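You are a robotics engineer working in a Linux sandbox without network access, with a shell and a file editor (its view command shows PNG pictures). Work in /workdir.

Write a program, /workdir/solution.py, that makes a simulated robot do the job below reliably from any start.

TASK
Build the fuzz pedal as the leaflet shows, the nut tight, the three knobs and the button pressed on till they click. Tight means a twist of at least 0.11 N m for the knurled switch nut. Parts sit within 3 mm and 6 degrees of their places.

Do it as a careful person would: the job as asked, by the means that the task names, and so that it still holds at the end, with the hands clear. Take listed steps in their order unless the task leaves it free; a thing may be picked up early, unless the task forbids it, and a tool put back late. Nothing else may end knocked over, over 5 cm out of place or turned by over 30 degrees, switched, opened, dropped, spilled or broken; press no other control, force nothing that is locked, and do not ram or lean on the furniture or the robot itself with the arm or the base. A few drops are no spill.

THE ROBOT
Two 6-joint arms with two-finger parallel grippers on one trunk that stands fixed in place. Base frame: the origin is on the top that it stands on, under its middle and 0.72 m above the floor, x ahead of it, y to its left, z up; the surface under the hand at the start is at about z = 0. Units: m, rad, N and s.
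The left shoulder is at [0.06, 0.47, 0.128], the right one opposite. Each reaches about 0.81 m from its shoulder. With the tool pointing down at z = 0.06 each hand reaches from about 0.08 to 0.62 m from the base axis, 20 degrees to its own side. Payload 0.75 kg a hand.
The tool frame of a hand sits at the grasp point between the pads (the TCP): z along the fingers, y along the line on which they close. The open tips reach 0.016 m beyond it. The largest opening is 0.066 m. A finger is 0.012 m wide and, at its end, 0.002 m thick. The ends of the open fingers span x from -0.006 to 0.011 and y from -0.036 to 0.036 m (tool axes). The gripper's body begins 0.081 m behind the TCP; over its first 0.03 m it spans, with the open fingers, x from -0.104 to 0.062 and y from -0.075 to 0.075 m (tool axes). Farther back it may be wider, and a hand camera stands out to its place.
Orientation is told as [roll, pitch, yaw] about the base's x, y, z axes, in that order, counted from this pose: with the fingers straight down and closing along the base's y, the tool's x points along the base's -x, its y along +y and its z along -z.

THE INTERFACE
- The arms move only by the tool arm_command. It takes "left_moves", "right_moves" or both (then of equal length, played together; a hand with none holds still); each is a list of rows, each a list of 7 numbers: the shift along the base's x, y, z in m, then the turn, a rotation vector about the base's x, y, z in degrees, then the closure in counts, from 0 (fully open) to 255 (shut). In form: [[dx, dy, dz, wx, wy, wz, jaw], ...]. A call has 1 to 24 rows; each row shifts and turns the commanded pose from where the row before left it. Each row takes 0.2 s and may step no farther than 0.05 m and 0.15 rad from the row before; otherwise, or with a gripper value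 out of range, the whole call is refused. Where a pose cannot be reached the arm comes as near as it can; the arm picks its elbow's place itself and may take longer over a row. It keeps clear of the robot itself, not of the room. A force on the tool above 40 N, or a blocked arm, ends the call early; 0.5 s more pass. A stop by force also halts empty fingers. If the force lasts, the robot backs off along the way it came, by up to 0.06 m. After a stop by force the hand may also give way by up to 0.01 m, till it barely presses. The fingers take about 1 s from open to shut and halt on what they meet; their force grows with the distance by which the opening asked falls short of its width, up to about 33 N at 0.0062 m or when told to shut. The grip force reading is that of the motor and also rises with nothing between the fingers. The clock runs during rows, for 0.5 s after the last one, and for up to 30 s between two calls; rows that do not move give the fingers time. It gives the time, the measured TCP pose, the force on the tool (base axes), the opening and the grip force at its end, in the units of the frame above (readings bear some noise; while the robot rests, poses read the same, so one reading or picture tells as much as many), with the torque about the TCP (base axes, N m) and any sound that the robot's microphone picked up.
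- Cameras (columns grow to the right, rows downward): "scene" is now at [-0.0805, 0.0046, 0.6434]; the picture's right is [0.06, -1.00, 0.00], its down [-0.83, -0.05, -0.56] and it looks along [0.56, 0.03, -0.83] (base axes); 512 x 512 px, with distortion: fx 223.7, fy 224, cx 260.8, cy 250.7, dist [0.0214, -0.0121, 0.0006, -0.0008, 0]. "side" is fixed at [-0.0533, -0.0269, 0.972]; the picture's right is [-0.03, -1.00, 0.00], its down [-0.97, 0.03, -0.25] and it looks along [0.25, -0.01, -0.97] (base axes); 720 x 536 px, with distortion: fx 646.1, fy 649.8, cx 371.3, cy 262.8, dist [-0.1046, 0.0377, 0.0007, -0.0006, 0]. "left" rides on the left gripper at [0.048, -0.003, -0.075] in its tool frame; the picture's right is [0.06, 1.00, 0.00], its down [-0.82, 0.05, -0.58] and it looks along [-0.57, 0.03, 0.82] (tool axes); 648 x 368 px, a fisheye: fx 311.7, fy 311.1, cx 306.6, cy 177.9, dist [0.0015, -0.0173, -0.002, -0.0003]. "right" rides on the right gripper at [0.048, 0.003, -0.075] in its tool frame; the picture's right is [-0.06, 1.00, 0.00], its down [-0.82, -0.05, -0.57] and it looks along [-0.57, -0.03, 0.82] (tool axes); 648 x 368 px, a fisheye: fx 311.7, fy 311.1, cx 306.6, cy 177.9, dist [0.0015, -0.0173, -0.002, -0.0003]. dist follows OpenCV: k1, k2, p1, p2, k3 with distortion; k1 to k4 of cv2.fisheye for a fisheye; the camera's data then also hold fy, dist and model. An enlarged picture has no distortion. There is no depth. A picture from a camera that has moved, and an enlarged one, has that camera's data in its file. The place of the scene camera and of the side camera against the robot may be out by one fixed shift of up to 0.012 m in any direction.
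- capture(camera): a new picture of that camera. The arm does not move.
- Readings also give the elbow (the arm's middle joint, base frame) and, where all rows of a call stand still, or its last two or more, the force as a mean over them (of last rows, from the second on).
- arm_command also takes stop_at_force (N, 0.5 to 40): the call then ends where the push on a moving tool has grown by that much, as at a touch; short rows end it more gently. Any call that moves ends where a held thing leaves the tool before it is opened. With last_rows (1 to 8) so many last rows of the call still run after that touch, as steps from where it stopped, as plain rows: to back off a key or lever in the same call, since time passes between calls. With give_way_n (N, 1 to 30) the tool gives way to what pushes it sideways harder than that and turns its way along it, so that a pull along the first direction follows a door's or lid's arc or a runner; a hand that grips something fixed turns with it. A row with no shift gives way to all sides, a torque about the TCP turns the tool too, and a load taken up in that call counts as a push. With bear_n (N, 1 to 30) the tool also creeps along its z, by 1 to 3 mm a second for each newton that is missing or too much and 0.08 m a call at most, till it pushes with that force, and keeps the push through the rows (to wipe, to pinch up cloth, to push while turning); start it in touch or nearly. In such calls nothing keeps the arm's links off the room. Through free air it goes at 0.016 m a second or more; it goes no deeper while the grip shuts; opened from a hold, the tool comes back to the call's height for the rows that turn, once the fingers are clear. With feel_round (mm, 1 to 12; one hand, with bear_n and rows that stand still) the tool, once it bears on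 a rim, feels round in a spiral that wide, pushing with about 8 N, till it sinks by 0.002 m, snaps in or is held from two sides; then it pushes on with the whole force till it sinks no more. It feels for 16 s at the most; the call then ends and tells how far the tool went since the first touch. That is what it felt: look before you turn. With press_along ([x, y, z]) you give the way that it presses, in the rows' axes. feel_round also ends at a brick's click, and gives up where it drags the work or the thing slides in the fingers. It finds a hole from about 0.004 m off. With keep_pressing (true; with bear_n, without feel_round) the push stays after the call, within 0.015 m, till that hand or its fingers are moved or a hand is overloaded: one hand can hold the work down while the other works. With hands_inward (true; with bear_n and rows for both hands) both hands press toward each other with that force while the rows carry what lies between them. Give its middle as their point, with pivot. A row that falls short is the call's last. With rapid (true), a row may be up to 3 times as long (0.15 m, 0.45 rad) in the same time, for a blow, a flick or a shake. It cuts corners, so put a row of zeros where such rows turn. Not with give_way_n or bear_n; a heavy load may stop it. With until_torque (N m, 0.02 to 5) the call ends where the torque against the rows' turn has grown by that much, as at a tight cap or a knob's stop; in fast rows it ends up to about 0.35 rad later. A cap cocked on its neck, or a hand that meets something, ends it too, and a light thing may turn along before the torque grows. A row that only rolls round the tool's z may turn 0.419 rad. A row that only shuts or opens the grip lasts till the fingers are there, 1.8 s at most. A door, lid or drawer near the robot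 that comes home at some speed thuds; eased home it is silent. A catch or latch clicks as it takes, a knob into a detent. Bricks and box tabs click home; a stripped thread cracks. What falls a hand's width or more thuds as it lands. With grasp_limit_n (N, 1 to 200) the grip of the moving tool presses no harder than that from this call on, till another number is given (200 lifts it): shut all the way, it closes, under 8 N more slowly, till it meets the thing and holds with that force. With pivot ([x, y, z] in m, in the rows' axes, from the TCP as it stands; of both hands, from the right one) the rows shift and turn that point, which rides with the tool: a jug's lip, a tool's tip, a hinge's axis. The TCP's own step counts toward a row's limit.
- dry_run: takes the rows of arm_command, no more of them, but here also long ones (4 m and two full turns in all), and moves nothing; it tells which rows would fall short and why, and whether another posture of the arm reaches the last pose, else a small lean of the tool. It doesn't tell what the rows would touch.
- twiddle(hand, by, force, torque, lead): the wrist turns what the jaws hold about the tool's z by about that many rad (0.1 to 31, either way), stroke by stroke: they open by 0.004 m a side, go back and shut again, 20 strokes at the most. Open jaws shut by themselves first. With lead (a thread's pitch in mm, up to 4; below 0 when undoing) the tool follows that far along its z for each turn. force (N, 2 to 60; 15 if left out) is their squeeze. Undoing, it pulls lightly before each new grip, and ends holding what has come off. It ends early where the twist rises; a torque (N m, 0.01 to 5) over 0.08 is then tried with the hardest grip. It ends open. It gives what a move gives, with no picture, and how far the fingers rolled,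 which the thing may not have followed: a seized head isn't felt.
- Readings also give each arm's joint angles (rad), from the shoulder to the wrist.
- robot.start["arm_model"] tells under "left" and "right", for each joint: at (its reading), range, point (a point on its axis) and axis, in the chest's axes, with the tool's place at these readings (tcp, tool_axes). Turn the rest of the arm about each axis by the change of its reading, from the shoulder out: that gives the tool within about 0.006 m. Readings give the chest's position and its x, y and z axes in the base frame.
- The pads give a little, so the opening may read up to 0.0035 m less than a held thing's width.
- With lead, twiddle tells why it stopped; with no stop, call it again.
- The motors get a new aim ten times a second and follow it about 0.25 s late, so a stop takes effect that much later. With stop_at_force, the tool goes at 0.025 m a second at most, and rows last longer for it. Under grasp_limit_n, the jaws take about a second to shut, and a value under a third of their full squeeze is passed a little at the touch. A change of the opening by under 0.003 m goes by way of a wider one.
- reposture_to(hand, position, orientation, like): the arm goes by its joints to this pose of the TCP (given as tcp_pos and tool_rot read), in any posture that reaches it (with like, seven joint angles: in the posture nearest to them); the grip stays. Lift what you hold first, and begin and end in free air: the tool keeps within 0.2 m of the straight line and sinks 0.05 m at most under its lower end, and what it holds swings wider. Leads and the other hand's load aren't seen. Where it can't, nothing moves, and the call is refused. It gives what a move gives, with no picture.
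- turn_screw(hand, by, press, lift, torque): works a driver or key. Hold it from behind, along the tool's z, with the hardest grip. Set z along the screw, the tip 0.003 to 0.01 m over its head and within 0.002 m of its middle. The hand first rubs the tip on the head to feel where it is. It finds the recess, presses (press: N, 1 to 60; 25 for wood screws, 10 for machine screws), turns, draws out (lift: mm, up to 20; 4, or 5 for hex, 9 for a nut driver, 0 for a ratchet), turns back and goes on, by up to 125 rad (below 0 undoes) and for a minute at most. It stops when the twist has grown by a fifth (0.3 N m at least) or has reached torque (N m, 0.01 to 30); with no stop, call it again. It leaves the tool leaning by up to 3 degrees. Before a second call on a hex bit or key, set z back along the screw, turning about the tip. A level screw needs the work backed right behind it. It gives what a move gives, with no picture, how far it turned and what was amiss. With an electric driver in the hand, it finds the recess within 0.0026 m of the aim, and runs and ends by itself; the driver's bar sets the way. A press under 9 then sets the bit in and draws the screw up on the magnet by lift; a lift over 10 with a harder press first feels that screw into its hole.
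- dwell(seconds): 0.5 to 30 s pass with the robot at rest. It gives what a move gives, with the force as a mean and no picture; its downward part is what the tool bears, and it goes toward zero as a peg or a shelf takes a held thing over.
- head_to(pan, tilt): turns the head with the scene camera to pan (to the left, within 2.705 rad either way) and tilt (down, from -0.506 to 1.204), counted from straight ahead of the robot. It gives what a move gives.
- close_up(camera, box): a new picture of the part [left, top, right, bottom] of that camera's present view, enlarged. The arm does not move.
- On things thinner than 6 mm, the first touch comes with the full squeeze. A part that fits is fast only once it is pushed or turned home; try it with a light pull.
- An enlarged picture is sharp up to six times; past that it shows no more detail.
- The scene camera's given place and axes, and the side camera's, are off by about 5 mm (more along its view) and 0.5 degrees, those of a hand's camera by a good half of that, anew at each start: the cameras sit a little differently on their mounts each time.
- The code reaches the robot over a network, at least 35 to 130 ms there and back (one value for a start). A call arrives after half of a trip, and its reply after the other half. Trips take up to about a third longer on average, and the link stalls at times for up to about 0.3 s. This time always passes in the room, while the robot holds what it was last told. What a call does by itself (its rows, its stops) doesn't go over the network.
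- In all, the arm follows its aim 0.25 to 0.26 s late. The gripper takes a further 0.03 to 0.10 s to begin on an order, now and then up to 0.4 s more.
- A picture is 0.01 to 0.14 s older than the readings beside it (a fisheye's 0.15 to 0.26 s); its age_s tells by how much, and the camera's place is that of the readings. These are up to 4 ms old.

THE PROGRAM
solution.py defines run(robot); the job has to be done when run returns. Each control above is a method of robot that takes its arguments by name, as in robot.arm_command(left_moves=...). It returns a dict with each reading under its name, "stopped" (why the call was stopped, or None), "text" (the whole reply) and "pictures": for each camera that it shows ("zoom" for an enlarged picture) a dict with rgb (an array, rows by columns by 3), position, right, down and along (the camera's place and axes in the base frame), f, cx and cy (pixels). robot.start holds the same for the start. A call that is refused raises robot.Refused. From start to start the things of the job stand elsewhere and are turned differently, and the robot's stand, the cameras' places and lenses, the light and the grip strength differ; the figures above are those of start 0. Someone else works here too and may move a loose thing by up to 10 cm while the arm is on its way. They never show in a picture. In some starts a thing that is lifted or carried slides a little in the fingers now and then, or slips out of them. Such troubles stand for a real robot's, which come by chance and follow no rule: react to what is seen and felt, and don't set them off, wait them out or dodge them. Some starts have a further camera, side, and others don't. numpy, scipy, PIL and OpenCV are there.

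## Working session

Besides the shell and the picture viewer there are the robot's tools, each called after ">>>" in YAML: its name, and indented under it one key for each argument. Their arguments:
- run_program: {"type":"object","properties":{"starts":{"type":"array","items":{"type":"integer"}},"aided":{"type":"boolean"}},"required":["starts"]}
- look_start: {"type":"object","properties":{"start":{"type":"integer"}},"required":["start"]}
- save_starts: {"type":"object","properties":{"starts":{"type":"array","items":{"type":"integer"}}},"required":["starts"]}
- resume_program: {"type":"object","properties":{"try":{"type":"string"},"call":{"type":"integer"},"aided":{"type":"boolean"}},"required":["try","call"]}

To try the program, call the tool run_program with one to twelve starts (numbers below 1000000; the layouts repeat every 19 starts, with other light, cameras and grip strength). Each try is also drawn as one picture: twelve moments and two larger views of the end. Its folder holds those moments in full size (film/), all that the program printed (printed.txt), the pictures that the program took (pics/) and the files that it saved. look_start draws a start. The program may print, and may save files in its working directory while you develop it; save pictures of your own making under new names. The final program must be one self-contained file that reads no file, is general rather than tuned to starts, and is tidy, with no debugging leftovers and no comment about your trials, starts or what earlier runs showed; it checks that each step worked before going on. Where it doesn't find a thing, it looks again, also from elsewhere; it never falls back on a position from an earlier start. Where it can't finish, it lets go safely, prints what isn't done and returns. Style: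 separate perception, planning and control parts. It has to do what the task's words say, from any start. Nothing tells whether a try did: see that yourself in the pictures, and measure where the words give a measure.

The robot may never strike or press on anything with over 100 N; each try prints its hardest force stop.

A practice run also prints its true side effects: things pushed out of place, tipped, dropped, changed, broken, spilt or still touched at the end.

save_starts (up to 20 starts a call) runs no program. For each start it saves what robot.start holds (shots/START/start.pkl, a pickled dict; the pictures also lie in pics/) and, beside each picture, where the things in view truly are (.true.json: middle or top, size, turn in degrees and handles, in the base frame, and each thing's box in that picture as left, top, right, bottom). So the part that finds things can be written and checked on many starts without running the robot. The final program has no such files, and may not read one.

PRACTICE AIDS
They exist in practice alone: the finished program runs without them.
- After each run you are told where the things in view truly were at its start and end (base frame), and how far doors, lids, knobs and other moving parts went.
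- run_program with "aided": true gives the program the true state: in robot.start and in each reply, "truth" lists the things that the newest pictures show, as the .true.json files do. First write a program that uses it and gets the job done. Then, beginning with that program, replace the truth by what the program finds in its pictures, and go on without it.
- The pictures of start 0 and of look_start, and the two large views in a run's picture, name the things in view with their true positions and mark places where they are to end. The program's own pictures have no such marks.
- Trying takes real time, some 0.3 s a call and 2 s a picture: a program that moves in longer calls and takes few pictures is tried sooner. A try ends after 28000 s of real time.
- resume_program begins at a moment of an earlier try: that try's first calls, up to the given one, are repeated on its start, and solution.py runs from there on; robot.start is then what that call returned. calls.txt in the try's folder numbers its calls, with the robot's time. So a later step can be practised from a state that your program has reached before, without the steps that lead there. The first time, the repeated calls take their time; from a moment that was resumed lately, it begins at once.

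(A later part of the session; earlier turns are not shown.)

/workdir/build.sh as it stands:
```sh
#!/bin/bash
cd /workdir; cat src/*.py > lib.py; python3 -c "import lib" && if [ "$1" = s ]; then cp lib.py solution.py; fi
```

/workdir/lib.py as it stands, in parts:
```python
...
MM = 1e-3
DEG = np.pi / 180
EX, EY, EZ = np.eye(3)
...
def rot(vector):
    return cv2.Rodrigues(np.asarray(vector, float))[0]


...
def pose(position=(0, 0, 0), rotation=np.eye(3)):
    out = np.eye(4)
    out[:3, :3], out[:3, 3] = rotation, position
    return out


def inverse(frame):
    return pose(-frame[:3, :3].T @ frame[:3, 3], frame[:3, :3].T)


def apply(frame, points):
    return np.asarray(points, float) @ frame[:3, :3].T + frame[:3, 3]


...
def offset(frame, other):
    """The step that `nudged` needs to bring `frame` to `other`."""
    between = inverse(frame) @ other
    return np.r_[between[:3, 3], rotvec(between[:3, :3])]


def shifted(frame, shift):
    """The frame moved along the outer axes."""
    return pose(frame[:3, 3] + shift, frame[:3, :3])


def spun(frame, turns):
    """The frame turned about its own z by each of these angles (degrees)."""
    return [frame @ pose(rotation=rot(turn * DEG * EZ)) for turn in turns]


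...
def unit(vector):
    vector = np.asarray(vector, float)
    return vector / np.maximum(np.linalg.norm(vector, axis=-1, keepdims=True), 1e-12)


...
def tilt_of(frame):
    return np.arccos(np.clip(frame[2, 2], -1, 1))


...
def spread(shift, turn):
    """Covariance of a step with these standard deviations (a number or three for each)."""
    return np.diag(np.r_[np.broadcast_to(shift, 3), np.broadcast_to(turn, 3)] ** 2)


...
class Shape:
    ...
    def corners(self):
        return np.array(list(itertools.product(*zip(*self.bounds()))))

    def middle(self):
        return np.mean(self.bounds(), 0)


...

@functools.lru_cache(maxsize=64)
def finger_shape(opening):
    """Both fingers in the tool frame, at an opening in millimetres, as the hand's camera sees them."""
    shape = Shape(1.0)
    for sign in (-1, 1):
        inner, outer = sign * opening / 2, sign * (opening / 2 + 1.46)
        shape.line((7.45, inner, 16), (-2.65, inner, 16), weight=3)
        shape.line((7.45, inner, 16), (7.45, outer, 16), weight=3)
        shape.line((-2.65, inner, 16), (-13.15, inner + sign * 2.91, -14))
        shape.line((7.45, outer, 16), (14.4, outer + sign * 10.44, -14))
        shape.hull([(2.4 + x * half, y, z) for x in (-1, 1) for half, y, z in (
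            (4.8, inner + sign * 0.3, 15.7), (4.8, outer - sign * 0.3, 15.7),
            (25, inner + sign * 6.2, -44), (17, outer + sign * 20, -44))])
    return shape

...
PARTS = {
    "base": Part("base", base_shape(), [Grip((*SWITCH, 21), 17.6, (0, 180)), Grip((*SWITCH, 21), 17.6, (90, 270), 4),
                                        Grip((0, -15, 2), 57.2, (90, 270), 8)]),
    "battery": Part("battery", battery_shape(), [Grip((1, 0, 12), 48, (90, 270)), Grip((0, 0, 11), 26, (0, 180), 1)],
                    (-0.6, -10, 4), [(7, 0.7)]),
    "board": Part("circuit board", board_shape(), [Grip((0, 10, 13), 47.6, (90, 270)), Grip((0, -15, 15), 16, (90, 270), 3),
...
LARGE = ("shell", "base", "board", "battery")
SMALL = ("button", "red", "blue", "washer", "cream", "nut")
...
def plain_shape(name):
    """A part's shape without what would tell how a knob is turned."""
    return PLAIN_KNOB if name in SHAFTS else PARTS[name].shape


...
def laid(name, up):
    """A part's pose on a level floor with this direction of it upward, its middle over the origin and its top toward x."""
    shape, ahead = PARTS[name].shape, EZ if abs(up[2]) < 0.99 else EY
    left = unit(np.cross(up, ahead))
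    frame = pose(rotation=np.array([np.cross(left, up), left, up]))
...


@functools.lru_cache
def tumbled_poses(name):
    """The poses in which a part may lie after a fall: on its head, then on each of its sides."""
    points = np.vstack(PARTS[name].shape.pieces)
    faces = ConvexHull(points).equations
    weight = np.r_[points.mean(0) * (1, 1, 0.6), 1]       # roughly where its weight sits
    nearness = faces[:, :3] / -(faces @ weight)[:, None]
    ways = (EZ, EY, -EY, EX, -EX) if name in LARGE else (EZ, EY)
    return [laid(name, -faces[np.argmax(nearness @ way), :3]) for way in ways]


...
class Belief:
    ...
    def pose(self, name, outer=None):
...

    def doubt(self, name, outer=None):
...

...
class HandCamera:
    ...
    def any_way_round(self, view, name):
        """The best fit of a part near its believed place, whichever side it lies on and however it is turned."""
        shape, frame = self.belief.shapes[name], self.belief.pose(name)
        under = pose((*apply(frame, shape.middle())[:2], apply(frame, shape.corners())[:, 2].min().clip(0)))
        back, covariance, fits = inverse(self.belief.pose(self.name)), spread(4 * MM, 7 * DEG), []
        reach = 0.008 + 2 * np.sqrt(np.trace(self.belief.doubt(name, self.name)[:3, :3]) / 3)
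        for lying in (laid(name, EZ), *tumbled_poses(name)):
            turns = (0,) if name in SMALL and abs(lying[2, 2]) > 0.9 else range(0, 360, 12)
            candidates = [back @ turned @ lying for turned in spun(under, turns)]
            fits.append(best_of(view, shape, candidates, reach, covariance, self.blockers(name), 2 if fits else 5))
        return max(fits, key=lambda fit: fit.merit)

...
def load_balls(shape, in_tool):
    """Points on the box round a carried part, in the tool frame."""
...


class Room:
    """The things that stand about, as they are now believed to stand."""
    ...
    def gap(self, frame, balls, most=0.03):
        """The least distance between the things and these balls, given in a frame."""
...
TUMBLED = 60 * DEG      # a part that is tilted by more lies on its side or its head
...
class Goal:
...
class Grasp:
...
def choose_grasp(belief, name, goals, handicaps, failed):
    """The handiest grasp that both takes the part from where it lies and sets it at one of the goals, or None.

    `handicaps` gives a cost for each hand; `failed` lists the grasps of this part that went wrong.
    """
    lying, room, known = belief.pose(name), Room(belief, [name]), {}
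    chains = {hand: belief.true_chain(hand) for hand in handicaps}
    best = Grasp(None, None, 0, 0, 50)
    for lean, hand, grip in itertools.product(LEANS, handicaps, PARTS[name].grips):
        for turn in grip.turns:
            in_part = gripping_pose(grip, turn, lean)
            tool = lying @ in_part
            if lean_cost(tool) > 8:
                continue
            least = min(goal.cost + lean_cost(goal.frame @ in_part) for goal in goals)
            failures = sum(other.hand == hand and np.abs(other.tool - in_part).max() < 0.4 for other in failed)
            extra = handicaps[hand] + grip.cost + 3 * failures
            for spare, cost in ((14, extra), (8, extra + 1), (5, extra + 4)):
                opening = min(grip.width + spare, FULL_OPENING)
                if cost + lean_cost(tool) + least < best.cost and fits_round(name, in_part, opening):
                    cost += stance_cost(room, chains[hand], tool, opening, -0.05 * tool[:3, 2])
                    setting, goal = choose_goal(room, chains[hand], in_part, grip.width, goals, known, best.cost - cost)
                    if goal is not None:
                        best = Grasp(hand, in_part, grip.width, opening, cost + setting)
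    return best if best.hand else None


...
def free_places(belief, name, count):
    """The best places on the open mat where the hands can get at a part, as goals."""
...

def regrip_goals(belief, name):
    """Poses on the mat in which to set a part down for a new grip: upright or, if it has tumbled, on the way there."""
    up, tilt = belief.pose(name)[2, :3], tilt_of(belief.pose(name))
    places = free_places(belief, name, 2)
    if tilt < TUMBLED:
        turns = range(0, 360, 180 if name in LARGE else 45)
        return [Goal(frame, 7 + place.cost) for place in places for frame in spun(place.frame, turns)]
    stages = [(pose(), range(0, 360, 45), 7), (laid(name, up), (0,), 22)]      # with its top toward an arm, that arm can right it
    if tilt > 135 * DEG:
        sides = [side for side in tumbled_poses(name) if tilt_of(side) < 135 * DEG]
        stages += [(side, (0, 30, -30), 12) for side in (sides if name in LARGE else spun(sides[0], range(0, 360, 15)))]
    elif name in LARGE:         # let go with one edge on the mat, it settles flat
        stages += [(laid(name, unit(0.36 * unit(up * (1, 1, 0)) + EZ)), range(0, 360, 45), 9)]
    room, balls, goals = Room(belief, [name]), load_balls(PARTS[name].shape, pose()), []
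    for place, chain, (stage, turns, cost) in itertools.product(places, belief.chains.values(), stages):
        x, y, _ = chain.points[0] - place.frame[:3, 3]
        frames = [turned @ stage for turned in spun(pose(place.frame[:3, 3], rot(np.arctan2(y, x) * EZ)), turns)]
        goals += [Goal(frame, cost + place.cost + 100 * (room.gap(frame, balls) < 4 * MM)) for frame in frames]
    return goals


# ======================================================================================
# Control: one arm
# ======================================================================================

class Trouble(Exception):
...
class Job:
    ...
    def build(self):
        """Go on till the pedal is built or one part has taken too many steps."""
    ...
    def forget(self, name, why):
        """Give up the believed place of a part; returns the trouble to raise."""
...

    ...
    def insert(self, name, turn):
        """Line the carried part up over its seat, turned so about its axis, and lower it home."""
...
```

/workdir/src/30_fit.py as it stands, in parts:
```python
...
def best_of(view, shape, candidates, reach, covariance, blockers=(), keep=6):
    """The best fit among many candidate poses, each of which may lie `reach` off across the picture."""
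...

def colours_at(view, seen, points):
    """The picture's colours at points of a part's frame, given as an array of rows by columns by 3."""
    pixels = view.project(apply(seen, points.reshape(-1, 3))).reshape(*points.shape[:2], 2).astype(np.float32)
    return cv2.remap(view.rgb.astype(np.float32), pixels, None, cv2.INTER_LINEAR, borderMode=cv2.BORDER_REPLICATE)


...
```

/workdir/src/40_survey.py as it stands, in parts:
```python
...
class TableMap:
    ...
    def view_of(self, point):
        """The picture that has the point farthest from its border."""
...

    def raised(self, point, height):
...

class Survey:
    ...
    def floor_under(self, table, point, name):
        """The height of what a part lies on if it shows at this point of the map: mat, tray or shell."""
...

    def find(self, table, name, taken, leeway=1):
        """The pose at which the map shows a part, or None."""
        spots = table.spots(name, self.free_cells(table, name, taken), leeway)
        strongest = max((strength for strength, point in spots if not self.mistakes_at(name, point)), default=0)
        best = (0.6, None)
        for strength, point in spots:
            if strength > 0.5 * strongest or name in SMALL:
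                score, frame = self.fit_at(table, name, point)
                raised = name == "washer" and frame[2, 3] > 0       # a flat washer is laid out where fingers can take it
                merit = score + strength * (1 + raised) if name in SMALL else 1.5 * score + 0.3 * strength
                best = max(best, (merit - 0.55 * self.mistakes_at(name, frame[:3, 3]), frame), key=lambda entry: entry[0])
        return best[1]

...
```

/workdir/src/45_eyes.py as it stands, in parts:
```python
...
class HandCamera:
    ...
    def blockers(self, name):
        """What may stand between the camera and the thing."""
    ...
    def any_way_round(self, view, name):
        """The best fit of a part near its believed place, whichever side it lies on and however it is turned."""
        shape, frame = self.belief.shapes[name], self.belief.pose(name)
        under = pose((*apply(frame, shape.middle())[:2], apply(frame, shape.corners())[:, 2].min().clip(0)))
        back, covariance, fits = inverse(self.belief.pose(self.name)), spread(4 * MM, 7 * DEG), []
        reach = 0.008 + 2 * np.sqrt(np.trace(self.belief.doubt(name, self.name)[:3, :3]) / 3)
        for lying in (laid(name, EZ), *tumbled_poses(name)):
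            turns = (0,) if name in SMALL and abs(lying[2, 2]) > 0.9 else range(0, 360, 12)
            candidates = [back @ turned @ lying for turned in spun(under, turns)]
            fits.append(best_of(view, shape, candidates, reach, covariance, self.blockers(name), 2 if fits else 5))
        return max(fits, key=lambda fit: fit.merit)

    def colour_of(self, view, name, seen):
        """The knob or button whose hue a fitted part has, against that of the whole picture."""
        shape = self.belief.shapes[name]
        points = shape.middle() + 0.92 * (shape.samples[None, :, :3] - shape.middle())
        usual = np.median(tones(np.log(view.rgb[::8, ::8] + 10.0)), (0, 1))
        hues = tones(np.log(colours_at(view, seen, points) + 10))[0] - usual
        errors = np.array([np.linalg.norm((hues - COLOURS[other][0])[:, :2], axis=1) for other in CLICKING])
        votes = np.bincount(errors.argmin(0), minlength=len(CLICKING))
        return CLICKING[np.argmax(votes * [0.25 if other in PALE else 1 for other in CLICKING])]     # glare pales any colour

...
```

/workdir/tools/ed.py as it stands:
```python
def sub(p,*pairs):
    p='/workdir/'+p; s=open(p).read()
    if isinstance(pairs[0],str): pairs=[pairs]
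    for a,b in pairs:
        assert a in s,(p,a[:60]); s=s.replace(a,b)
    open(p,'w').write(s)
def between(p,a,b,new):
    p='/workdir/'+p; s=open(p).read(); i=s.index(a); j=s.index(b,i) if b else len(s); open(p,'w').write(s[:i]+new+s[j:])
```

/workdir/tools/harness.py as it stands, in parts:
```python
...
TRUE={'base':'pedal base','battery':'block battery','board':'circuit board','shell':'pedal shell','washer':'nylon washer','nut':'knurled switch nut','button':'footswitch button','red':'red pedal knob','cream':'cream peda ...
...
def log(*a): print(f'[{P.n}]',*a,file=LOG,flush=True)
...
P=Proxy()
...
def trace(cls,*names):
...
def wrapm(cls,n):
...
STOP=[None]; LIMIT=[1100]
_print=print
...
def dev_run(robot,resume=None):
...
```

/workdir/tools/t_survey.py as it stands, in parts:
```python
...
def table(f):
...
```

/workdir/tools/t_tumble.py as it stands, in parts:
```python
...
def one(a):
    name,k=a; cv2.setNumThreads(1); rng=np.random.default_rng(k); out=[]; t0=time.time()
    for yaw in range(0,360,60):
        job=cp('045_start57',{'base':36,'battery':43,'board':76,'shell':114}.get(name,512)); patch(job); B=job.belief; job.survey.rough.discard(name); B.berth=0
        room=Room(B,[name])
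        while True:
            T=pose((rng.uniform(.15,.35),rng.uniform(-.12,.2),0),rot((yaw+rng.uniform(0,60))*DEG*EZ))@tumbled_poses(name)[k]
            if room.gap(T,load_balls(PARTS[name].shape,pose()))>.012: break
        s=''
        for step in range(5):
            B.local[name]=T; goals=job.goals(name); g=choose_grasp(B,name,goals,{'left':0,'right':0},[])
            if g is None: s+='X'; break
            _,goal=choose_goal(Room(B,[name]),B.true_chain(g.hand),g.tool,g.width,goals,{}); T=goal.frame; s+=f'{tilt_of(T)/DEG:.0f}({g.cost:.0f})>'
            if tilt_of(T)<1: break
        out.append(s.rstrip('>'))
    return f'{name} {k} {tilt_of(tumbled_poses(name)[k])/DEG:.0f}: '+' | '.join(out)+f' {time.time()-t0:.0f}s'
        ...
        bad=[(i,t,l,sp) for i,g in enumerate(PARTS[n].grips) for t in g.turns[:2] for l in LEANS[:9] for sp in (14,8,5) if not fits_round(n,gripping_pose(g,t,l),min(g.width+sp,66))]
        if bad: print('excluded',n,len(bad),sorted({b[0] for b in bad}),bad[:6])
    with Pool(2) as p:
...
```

```bash
cd /workdir; python3 - <<'E'
import sys; sys.path.insert(0,'tools')
from ed import *
between('src/25_parts.py','@functools.lru_cache\ndef tumbled_poses',None,'''@functools.lru_cache
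def resting_poses(name):
    """The poses in which a part can lie on a level floor; the upright one comes first."""
    shape, ups = PARTS[name].shape, [EZ, EY, -EZ] if name in SMALL else [EZ]
    faces = ConvexHull(np.vstack(shape.pieces)).equations
    weight = np.r_[shape.middle() * (1, 1, 0.6), 1]       # roughly where its weight sits
    for face in faces[np.argsort(-faces @ weight)] if name in LARGE else ():
        overhang = (faces @ (weight - face @ weight * np.r_[face[:3], 0])).max()
        if overhang < 0.1 * MM and (np.array(ups) @ -face[:3]).max() < np.cos(22 * DEG):
            ups.append(-face[:3])
    return [laid(name, up) for up in ups]


''')
sub('src/45_eyes.py','for lying in (laid(name, EZ), *tumbled_poses(name)):','for lying in resting_poses(name):')
between('src/60_grasps.py','def regrip_goals',None,'''def regrip_goals(belief, name):
    """Poses on the mat in which to set a part down for a new grip: upright or, if it has tumbled, on the way there.

    A part on its head is first laid on its side. One on its side is righted most easily by an arm that its top points to.
    """
    up, tilt = belief.pose(name)[2, :3], tilt_of(belief.pose(name))
    places = free_places(belief, name, 2)
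    if tilt < TUMBLED:
        turns = range(0, 360, 180 if name in LARGE else 45)
        return [Goal(frame, 7 + place.cost) for place in places for frame in spun(place.frame, turns)]
    stages = [(pose(), range(0, 360, 45), 7), (laid(name, up), (0,), 50)]
    if tilt > 135 * DEG:
        sides = [side for side in resting_poses(name)[1:] if tilt_of(side) < 120 * DEG]
        stages += [(side, (0, 40, -40), 12) for side in (sides if name in LARGE else spun(sides[0], range(0, 360, 45)))]
    elif name in LARGE:         # let go with one edge on the mat, it settles flat
        stages += [(laid(name, unit(0.36 * unit(up * (1, 1, 0)) + EZ)), range(0, 360, 45), 9)]
    room, balls, goals = Room(belief, [name]), load_balls(PARTS[name].shape, pose()), []
    for place, chain, (stage, turns, cost) in itertools.product(places, belief.chains.values(), stages):
        x, y, _ = chain.points[0] - place.frame[:3, 3]
        frames = [turned @ stage for turned in spun(pose(place.frame[:3, 3], rot(np.arctan2(y, x) * EZ)), turns)]
        goals += [Goal(frame, cost + place.cost + 100 * (room.gap(frame, balls) < 4 * MM)) for frame in frames]
    return goals


''')
sub('src/60_grasps.py','best = Grasp(None, None, 0, 0, 50)','best = Grasp(None, None, 0, 0, 50 if tilt_of(lying) < TUMBLED else 80)')
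s=open('tools/t_tumble.py').read().replace('tumbled_poses','resting_poses'); open('tools/t_tumble.py','w').write(s)
E
./build.sh; python3 -c "
from lib import *
for n in PARTS: print(n,[(round(tilt_of(p)/DEG),p[2,:3].round(1).tolist()) for p in resting_poses(n)])"
time timeout 550 python3 tools/t_tumble.py "[('red',1),('red',2),('button',1),('button',2),('nut',1),('washer',1)]"
```

```text
base [(0, [0.0, 0.0, 1.0]), (151, [0.0, -0.5, -0.9]), (116, [-0.9, 0.0, -0.4]), (116, [0.9, 0.0, -0.4]), (104, [0.0, 1.0, -0.2])]
battery [(0, [0.0, 0.0, 1.0]), (180, [0.0, 0.0, -1.0]), (90, [-0.0, 1.0, -0.0]), (90, [0.0, -1.0, 0.0]), (135, [-0.0, -0.7, -0.7]), (135, [0.0, 0.7, -0.7]), (90, [-1.0, 0.0, -0.0]), (90, [1.0, -0.0, 0.0])]
board [(0, [0.0, 0.0, 1.0]), (102, [-0.0, -1.0, -0.2]), (126, [-0.7, 0.5, -0.6]), (126, [0.7, 0.5, -0.6]), (90, [0.0, 1.0, -0.0]), (112, [-0.3, 0.9, -0.4]), (112, [0.3, 0.9, -0.4]), (112, [0.9, 0.2, -0.4]), (112, [-0.9, 0.2, -0.4]), (180, [-0.0, -0.0, -1.0]), (92, [-1.0, 0.0, -0.0]), (92, [1.0, 0.0, -0.0])]
shell [(0, [0.0, 0.0, 1.0]), (180, [0.0, 0.0, -1.0]), (90, [1.0, 0.0, 0.0]), (90, [-1.0, 0.0, 0.0]), (90, [-0.0, 1.0, -0.0]), (90, [-0.0, -1.0, 0.0])]
washer [(0, [0.0, 0.0, 1.0]), (90, [0.0, 1.0, 0.0]), (180, [-0.0, -0.0, -1.0])]
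nut [(0, [0.0, 0.0, 1.0]), (90, [0.0, 1.0, 0.0]), (180, [-0.0, -0.0, -1.0])]
red [(0, [0.0, 0.0, 1.0]), (90, [0.0, 1.0, 0.0]), (180, [-0.0, -0.0, -1.0])]
cream [(0, [0.0, 0.0, 1.0]), (90, [0.0, 1.0, 0.0]), (180, [-0.0, -0.0, -1.0])]
blue [(0, [0.0, 0.0, 1.0]), (90, [0.0, 1.0, 0.0]), (180, [-0.0, -0.0, -1.0])]
button [(0, [0.0, 0.0, 1.0]), (90, [0.0, 1.0, 0.0]), (180, [-0.0, -0.0, -1.0])]
excluded board 48 [1, 2, 3] [(1, 90, 30, 8), (1, 90, 45, 14), (1, 90, 45, 8), (1, 90, 45, 5), (1, 270, -30, 8), (1, 270, -45, 14)]
red 1 90: 90(52)>0(22) | 0(18) | 90(54)>0(24) | 0(18) | 90(51)>0(42) | 0(18) 10s
red 2 180: 90(24)>0(24) | 90(24)>0(24) | 90(24)>0(24) | 90(26)>0(24) | 90(24)>0(24) | 90(24)>0(24) 13s
button 1 90: 90(52)>0(20) | 0(19) | 90(53)>0(26) | 0(19) | 90(51)>0(41) | 0(19) 10s
button 2 180: 90(39)>0(26) | 90(39)>0(26) | 90(39)>0(26) | 90(40)>0(26) | 90(39)>0(26) | 90(39)>0(26) 23s
nut 1 90: 0(19) | 90(55)>X | X | 0(22) | X | X 9s
washer 1 90: 0(24) | 90(55)>90(56)>X | X | 0(27) | X | X 19s
real	0m47.550s
user	1m22.178s
sys	0m0.076s
```

```bash
cd /workdir; sed -i "s/job.survey.rough.discard(name); B.berth=0/job.survey.rough.discard(name); B.berth=0; B.attach(name,None)/; s/if bad: print/if 0: print/" tools/t_tumble.py; time timeout 570 python3 tools/t_tumble.py "[('nut',1),('washer',1)]+[('board',k) for k in (1,2,4,5,7,9,10)]+[('battery',k) for k in (1,2,6)]+[('shell',k) for k in (1,2,4)]+[('base',k) for k in (1,2,4)]"
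```

```text
nut 1 90: 90(52)>0(21) | 0(19) | 90(54)>0(27) | 0(19) | 90(51)>90(51)>90(51)>90(51)>90(51) | 0(19) 14s
washer 1 90: 90(52)>0(26) | 0(24) | 90(53)>0(31) | 0(24) | 90(51)>90(51)>90(51)>90(51)>90(51) | 0(24) 29s
board 1 102: 102(53)>20(19) | 20(22) | 20(19) | 20(20) | 20(21) | 20(19) 6s
board 2 126: 126(66)>126(63)>126(63)>126(63)>126(63) | 126(66)>126(63)>126(63)>126(63)>126(63) | 126(66)>126(63)>126(63)>126(63)>126(63) | 126(66)>126(66)>126(66)>126(66)>126(66) | X | 126(66)>126(66)>126(66)>126(66)>126(66) 20s
board 4 90: 20(16) | 20(16) | 20(16) | 20(16) | 20(16) | 20(17) 5s
board 5 112: 112(54)>20(22) | 20(22) | 20(24) | 20(27) | 112(57)>20(22) | 112(57)>20(22) 7s
board 7 112: 20(29) | 20(29) | 20(29) | 20(29) | 112(63)>20(29) | 20(30) 5s
board 9 180: 102(21)>20(19) | 112(20)>112(57)>20(22) | 112(20)>20(23) | 112(20)>20(23) | 102(21)>102(53)>20(22) | 102(21)>20(19) 11s
board 10 92: 20(25) | 20(25) | 20(25) | 20(25) | 20(33) | 20(29) 5s
battery 1 180: 90(32)>20(17) | 90(27)>20(20) | 90(26)>20(20) | 90(25)>20(17) | 90(26)>20(17) | 90(26)>20(17) 8s
battery 2 90: 20(17) | 20(16) | 20(16) | 20(16) | 20(24) | 20(17) 5s
battery 6 90: 20(18) | 20(18) | 20(17) | 20(17) | 20(17) | 90(53)>20(17) 5s
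shell 1 180: 90(26)>20(17) | 90(25)>20(23) | 90(26)>20(19) | 90(47)>20(19) | 90(26)>20(17) | 90(26)>20(23) 11s
shell 2 90: X | X | X | X | X | X 4s
shell 4 90: 20(18) | 20(18) | 20(17) | 20(18) | 20(21) | 20(18) 5s
base 1 151: 151(58)>151(59)>151(59)>151(59)>151(59) | 151(58)>151(59)>151(59)>151(59)>151(59) | 151(58)>151(59)>151(59)>151(59)>151(59) | 151(58)>151(59)>151(59)>151(59)>151(59) | 151(59)>151(59)>151(59)>151(59)>151(59) | 151(58)>151(59)>151(59)>151(59)>151(59) 62s
base 2 116: X | 20(21) | 116(53)>116(53)>116(53)>116(53)>116(53) | X | 116(53)>116(53)>116(53)>116(53)>116(53) | 20(21) 28s
base 4 104: 20(22) | 20(22) | 20(23) | 20(22) | 20(22) | 20(22) 12s
real	2m11.959s
user	4m0.854s
sys	0m0.160s
```

```bash
cd /workdir; python3 - <<'E'
import sys; sys.path.insert(0,'tools')
from ed import *
between('src/60_grasps.py','def regrip_goals',None,'''def regrip_goals(belief, name):
    """Poses on the mat in which to set a part down for a new grip: upright or, if it has tumbled, on the way there.

    A part on its head is first laid on its side. One on its side is righted most easily by an arm that its top points to.
    """
    lying, places = belief.pose(name), free_places(belief, name, 2)
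    if tilt_of(lying) < TUMBLED:
        turns = range(0, 360, 180 if name in LARGE else 45)
        return [Goal(frame, 7 + place.cost) for place in places for frame in spun(place.frame, turns)]
    stages = [(pose(), range(0, 360, 45), 7), (laid(name, lying[2, :3]), (0,), 50)]
    if name in LARGE:       # let go with one edge on the mat, it settles flat
        stages += [(laid(name, unit(0.36 * unit(lying[2, :3] * (1, 1, 0)) + EZ)), range(0, 360, 45), 9)]
    if tilt_of(lying) > 118 * DEG:
        sides = [side for side in resting_poses(name)[1:] if tilt_of(side) < 105 * DEG]
        stages += [(side, (0, 40, -40), 12) for side in (sides if name in LARGE else spun(sides[0], range(0, 360, 45)))]
    room, balls, goals = Room(belief, [name]), load_balls(PARTS[name].shape, pose()), []
    for place, chain, (stage, turns, cost) in itertools.product(places, belief.chains.values(), stages):
        x, y, _ = chain.points[0] - place.frame[:3, 3]
        for turned in spun(pose(place.frame[:3, 3], rot(np.arctan2(y, x) * EZ)), turns):
            frame = turned @ stage
            if np.linalg.norm(offset(lying, frame)[3:]) > 25 * DEG:
                goals.append(Goal(frame, cost + place.cost + 100 * (room.gap(frame, balls) < 4 * MM)))
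    return goals


''')
E
./build.sh; time timeout 570 python3 tools/t_tumble.py "[('nut',1)]+[('board',k) for k in (2,3,9)]+[('base',k) for k in (1,2)]"
```

```text
nut 1 90: 90(52)>0(21) | 0(19) | 90(54)>0(27) | 0(19) | 90(51)>90(51)>0(21) | 0(19) 10s
board 2 126: 90(23)>20(16) | 90(23)>20(16) | 90(24)>20(16) | 92(25)>20(33) | 90(25)>20(21) | 90(25)>20(21) 9s
board 3 126: 90(24)>20(16) | 92(25)>20(25) | 92(25)>20(34) | 90(24)>20(16) | 90(23)>20(21) | 90(23)>20(16) 9s
board 9 180: 102(21)>20(19) | 90(23)>20(21) | 90(42)>20(21) | 102(21)>102(53)>20(22) | 102(21)>102(53)>20(22) | 102(21)>20(19) 11s
base 1 151: 151(58)>151(60)>151(60)>151(60)>151(60) | 151(59)>151(60)>151(60)>151(60)>151(60) | 151(58)>151(60)>151(60)>151(60)>151(60) | 151(58)>151(60)>151(60)>151(60)>151(60) | 151(60)>151(60)>151(60)>151(60)>151(60) | 151(58)>151(60)>151(60)>151(60)>151(60) 63s
base 2 116: X | 20(21) | 116(59)>116(59)>116(59)>116(59)>116(59) | X | 116(58)>116(59)>116(59)>116(59)>116(59) | 20(21) 27s
real	1m22.032s
user	2m9.772s
sys	0m0.088s
```

```bash
cd /workdir; sed -n 200,236p src/30_fit.py; python3 - <<'E'
import sys; sys.path.insert(0,'tools')
from ed import *
sub('src/30_fit.py','def colours_at(','''def best_resting(view, name, floor, reach, blockers=()):
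    """The best fit of a part near the origin of a floor (a pose in the camera frame), on any side and at any turn."""
    fits = []
    for lying in resting_poses(name):
        turns = (0,) if name in SMALL and abs(lying[2, 2]) > 0.9 else range(0, 360, 12)
        candidates = [turned @ lying for turned in spun(floor, turns)]
        fits.append(best_of(view, plain_shape(name), candidates, reach, spread(4 * MM, 7 * DEG), blockers, 2 if fits else 5))
    return max(fits, key=lambda fit: fit.merit)


def colours_at(''')
between('src/45_eyes.py','        back, covariance, fits = inverse','    def colour_of','''        reach = 0.008 + 2 * np.sqrt(np.trace(self.belief.doubt(name, self.name)[:3, :3]) / 3)
        return best_resting(view, name, inverse(self.belief.pose(self.name)) @ under, reach, self.blockers(name))

''')
sub('src/40_survey.py',('''    def find(self, table, name, taken, leeway=1):
        """The pose at which the map shows a part, or None."""
''','''    def fit_fallen(self, table, name, point):
        """The best fit of a part's edges at a spot of the map, whichever side it lies on there."""
        floor = self.floor_under(table, point, name)
        under = pose(table.raised(point, floor + 0.018) * (1, 1, 0) + floor * EZ)
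        reach = 0.4 * np.ptp(PARTS[name].shape.corners(), axis=0).max()
        fit = best_resting(table.view_of(point), name, inverse(table.camera) @ under, reach)
        found = table.camera @ fit.seen
        lowest = min(apply(found, np.vstack(PARTS[name].shape.pieces)), key=lambda corner: corner[2])
        return fit.score, shifted(found, table.raised(lowest, floor) - lowest)

    def find(self, table, name, taken, leeway=1):
        """The pose at which the map shows a part, or None; with more leeway, it may be off its colour or on its side."""
        fit_at = self.fit_fallen if name in LARGE and leeway > 1 else self.fit_at
'''),('score, frame = self.fit_at(table, name, point)','score, frame = fit_at(table, name, point)'))
E
cat >> tools/harness.py <<'E'
# ---- sabotage: lay a part down on a side, then forget it
SAB={}; SABGOALS={}
@wrapm(Job,'goals')
def _(f,s,n):
    if not SAB.get(n): return f(s,n)
    if n not in SABGOALS:
        B=s.belief; room=Room(B,[n]); balls=load_balls(PARTS[n].shape,pose()); G=[]
        while len(G)<60:
            T=pose((RNG.uniform(.16,.36),RNG.uniform(-.15,.25),0),rot(RNG.uniform(0,6.3)*EZ))@resting_poses(n)[SAB[n][0]]
            if n in SMALL: T=T@pose(rotation=rot(RNG.integers(24)*15*DEG*EZ))
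            if room.gap(T,balls)>.01: G.append(Goal(T,RNG.uniform(0,6)))
        SABGOALS[n]=G
    return SABGOALS[n]
@wrapm(Job,'set_down')
def _(f,s,n,frame,*a,**k):
    log('   set down',n,'tilt',round(tilt_of(frame)/DEG),'up',frame[2,:3].round(2),'at',(frame[:3,3]*1000).round())
    try: f(s,n,frame,*a,**k)
    finally:
        t=P.truth.get(TRUE[n],{}); msg=f"set {n} goal {tilt_of(frame)/DEG:.0f} believed {tilt_of(s.belief.pose(n))/DEG:.0f} true {t.get('tilt')}"; log('== '+msg); _print(f'[{P.n}]',msg)
        if SAB.get(n):
            SAB[n].pop(0); SABGOALS.pop(n,None)
            if not SAB[n]: raise s.forget(n,'was TUMBLED')
E
cat > tools/sab.sh <<'E'
#!/bin/bash
cd /workdir; ./build.sh || exit 1
cat > solution.py <<F
import sys; sys.path.insert(0,'/workdir/tools')
from harness import *
def run(robot):
    LIMIT[0]=1000
    pick=lambda l:list(l[RNG.integers(len(l))])
    $1
    print(SAB)
    STOP[0]=lambda job,n:n=='${2:-washer}'
    dev_run(robot)
F
E
chmod +x tools/sab.sh; tools/sab.sh "SAB.update(battery=pick([[2],[3],[6],[2,1]]),board=pick([[1],[4],[4,9],[4,2],[4,3],[10],[11],[1,9]]),shell=pick([[4,1],[5,1],[],[4]]))"; cat solution.py
```

```text
    starts = [(seen, (level, *range(level, 0, -1), 0, 0)) for _, seen in slid[:max(keep, len(slid) // 10)]]
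    starts += [(seen, (0, 0, 0)) for seen in (prior, slid[0][1])]       # close edges run together in a halved picture

    def likelihood(fit):
        error = offset(prior, fit.seen)
        return fit.support / (fit.support / max(fit.score, 1e-6) + 8) - 0.002 * error @ np.linalg.solve(covariance, error)

    return max((refine(view, shape, seen, prior, covariance, blockers, levels) for seen, levels in starts), key=likelihood)


def best_of(view, shape, candidates, reach, covariance, blockers=(), keep=6):
    """The best fit among many candidate poses, each of which may lie `reach` off across the picture."""
    per_metre = view.f / np.linalg.norm(candidates[0][:3, 3])
    slid = [slide(view, shape, seen, reach * per_metre, level_for(shape, per_metre), blockers) for seen in candidates]
    slid.sort(key=lambda entry: -entry[0])
    fits = [locate(view, shape, seen, covariance, blockers, keep=2) for _, seen in slid[:keep]]
    return max(fits, key=lambda fit: fit.score)


def colours_at(view, seen, points):
    """The picture's colours at points of a part's frame, given as an array of rows by columns by 3."""
    pixels = view.project(apply(seen, points.reshape(-1, 3))).reshape(*points.shape[:2], 2).astype(np.float32)
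    return cv2.remap(view.rgb.astype(np.float32), pixels, None, cv2.INTER_LINEAR, borderMode=cv2.BORDER_REPLICATE)


def pointer_turn(view, seen):
    """By how much a knob's pointer is turned from the y of the fitted pose, and how clearly it shows."""
    turns = np.arange(180) * 2 * DEG
    across = np.c_[np.cos(turns), np.sin(turns), 0 * turns]
    spokes = np.linspace(2, 6, 9)[:, None, None] * np.cross(EZ, across) + 16.1 * EZ
    left, middle, right = (np.log(colours_at(view, seen, (spokes + side * across) * MM) + 10) for side in (-1.5, 0, 1.5))
    stripe = np.linalg.norm(2 * middle - left - right, axis=2) - np.linalg.norm(left - right, axis=2)   # blind to shading
    stripe = np.convolve(np.tile(np.median(stripe, 0).clip(0) / 2, 3), np.ones(7) / 7, "same")[180:360]
    near = np.abs(wrap(turns - turns[np.argmax(stripe)])) < 25 * DEG
    return np.angle((stripe[near] ** 2 * np.exp(1j * turns[near])).sum()), stripe.max() - stripe[~near].max()


import sys; sys.path.insert(0,'/workdir/tools')
from harness import *
def run(robot):
    LIMIT[0]=1000
    pick=lambda l:list(l[RNG.integers(len(l))])
    SAB.update(battery=pick([[2],[3],[6],[2,1]]),board=pick([[1],[4],[4,9],[4,2],[4,3],[10],[11],[1,9]]),shell=pick([[4,1],[5,1],[],[4]]))
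    print(SAB)
    STOP[0]=lambda job,n:n=='washer'
    dev_run(robot)
```

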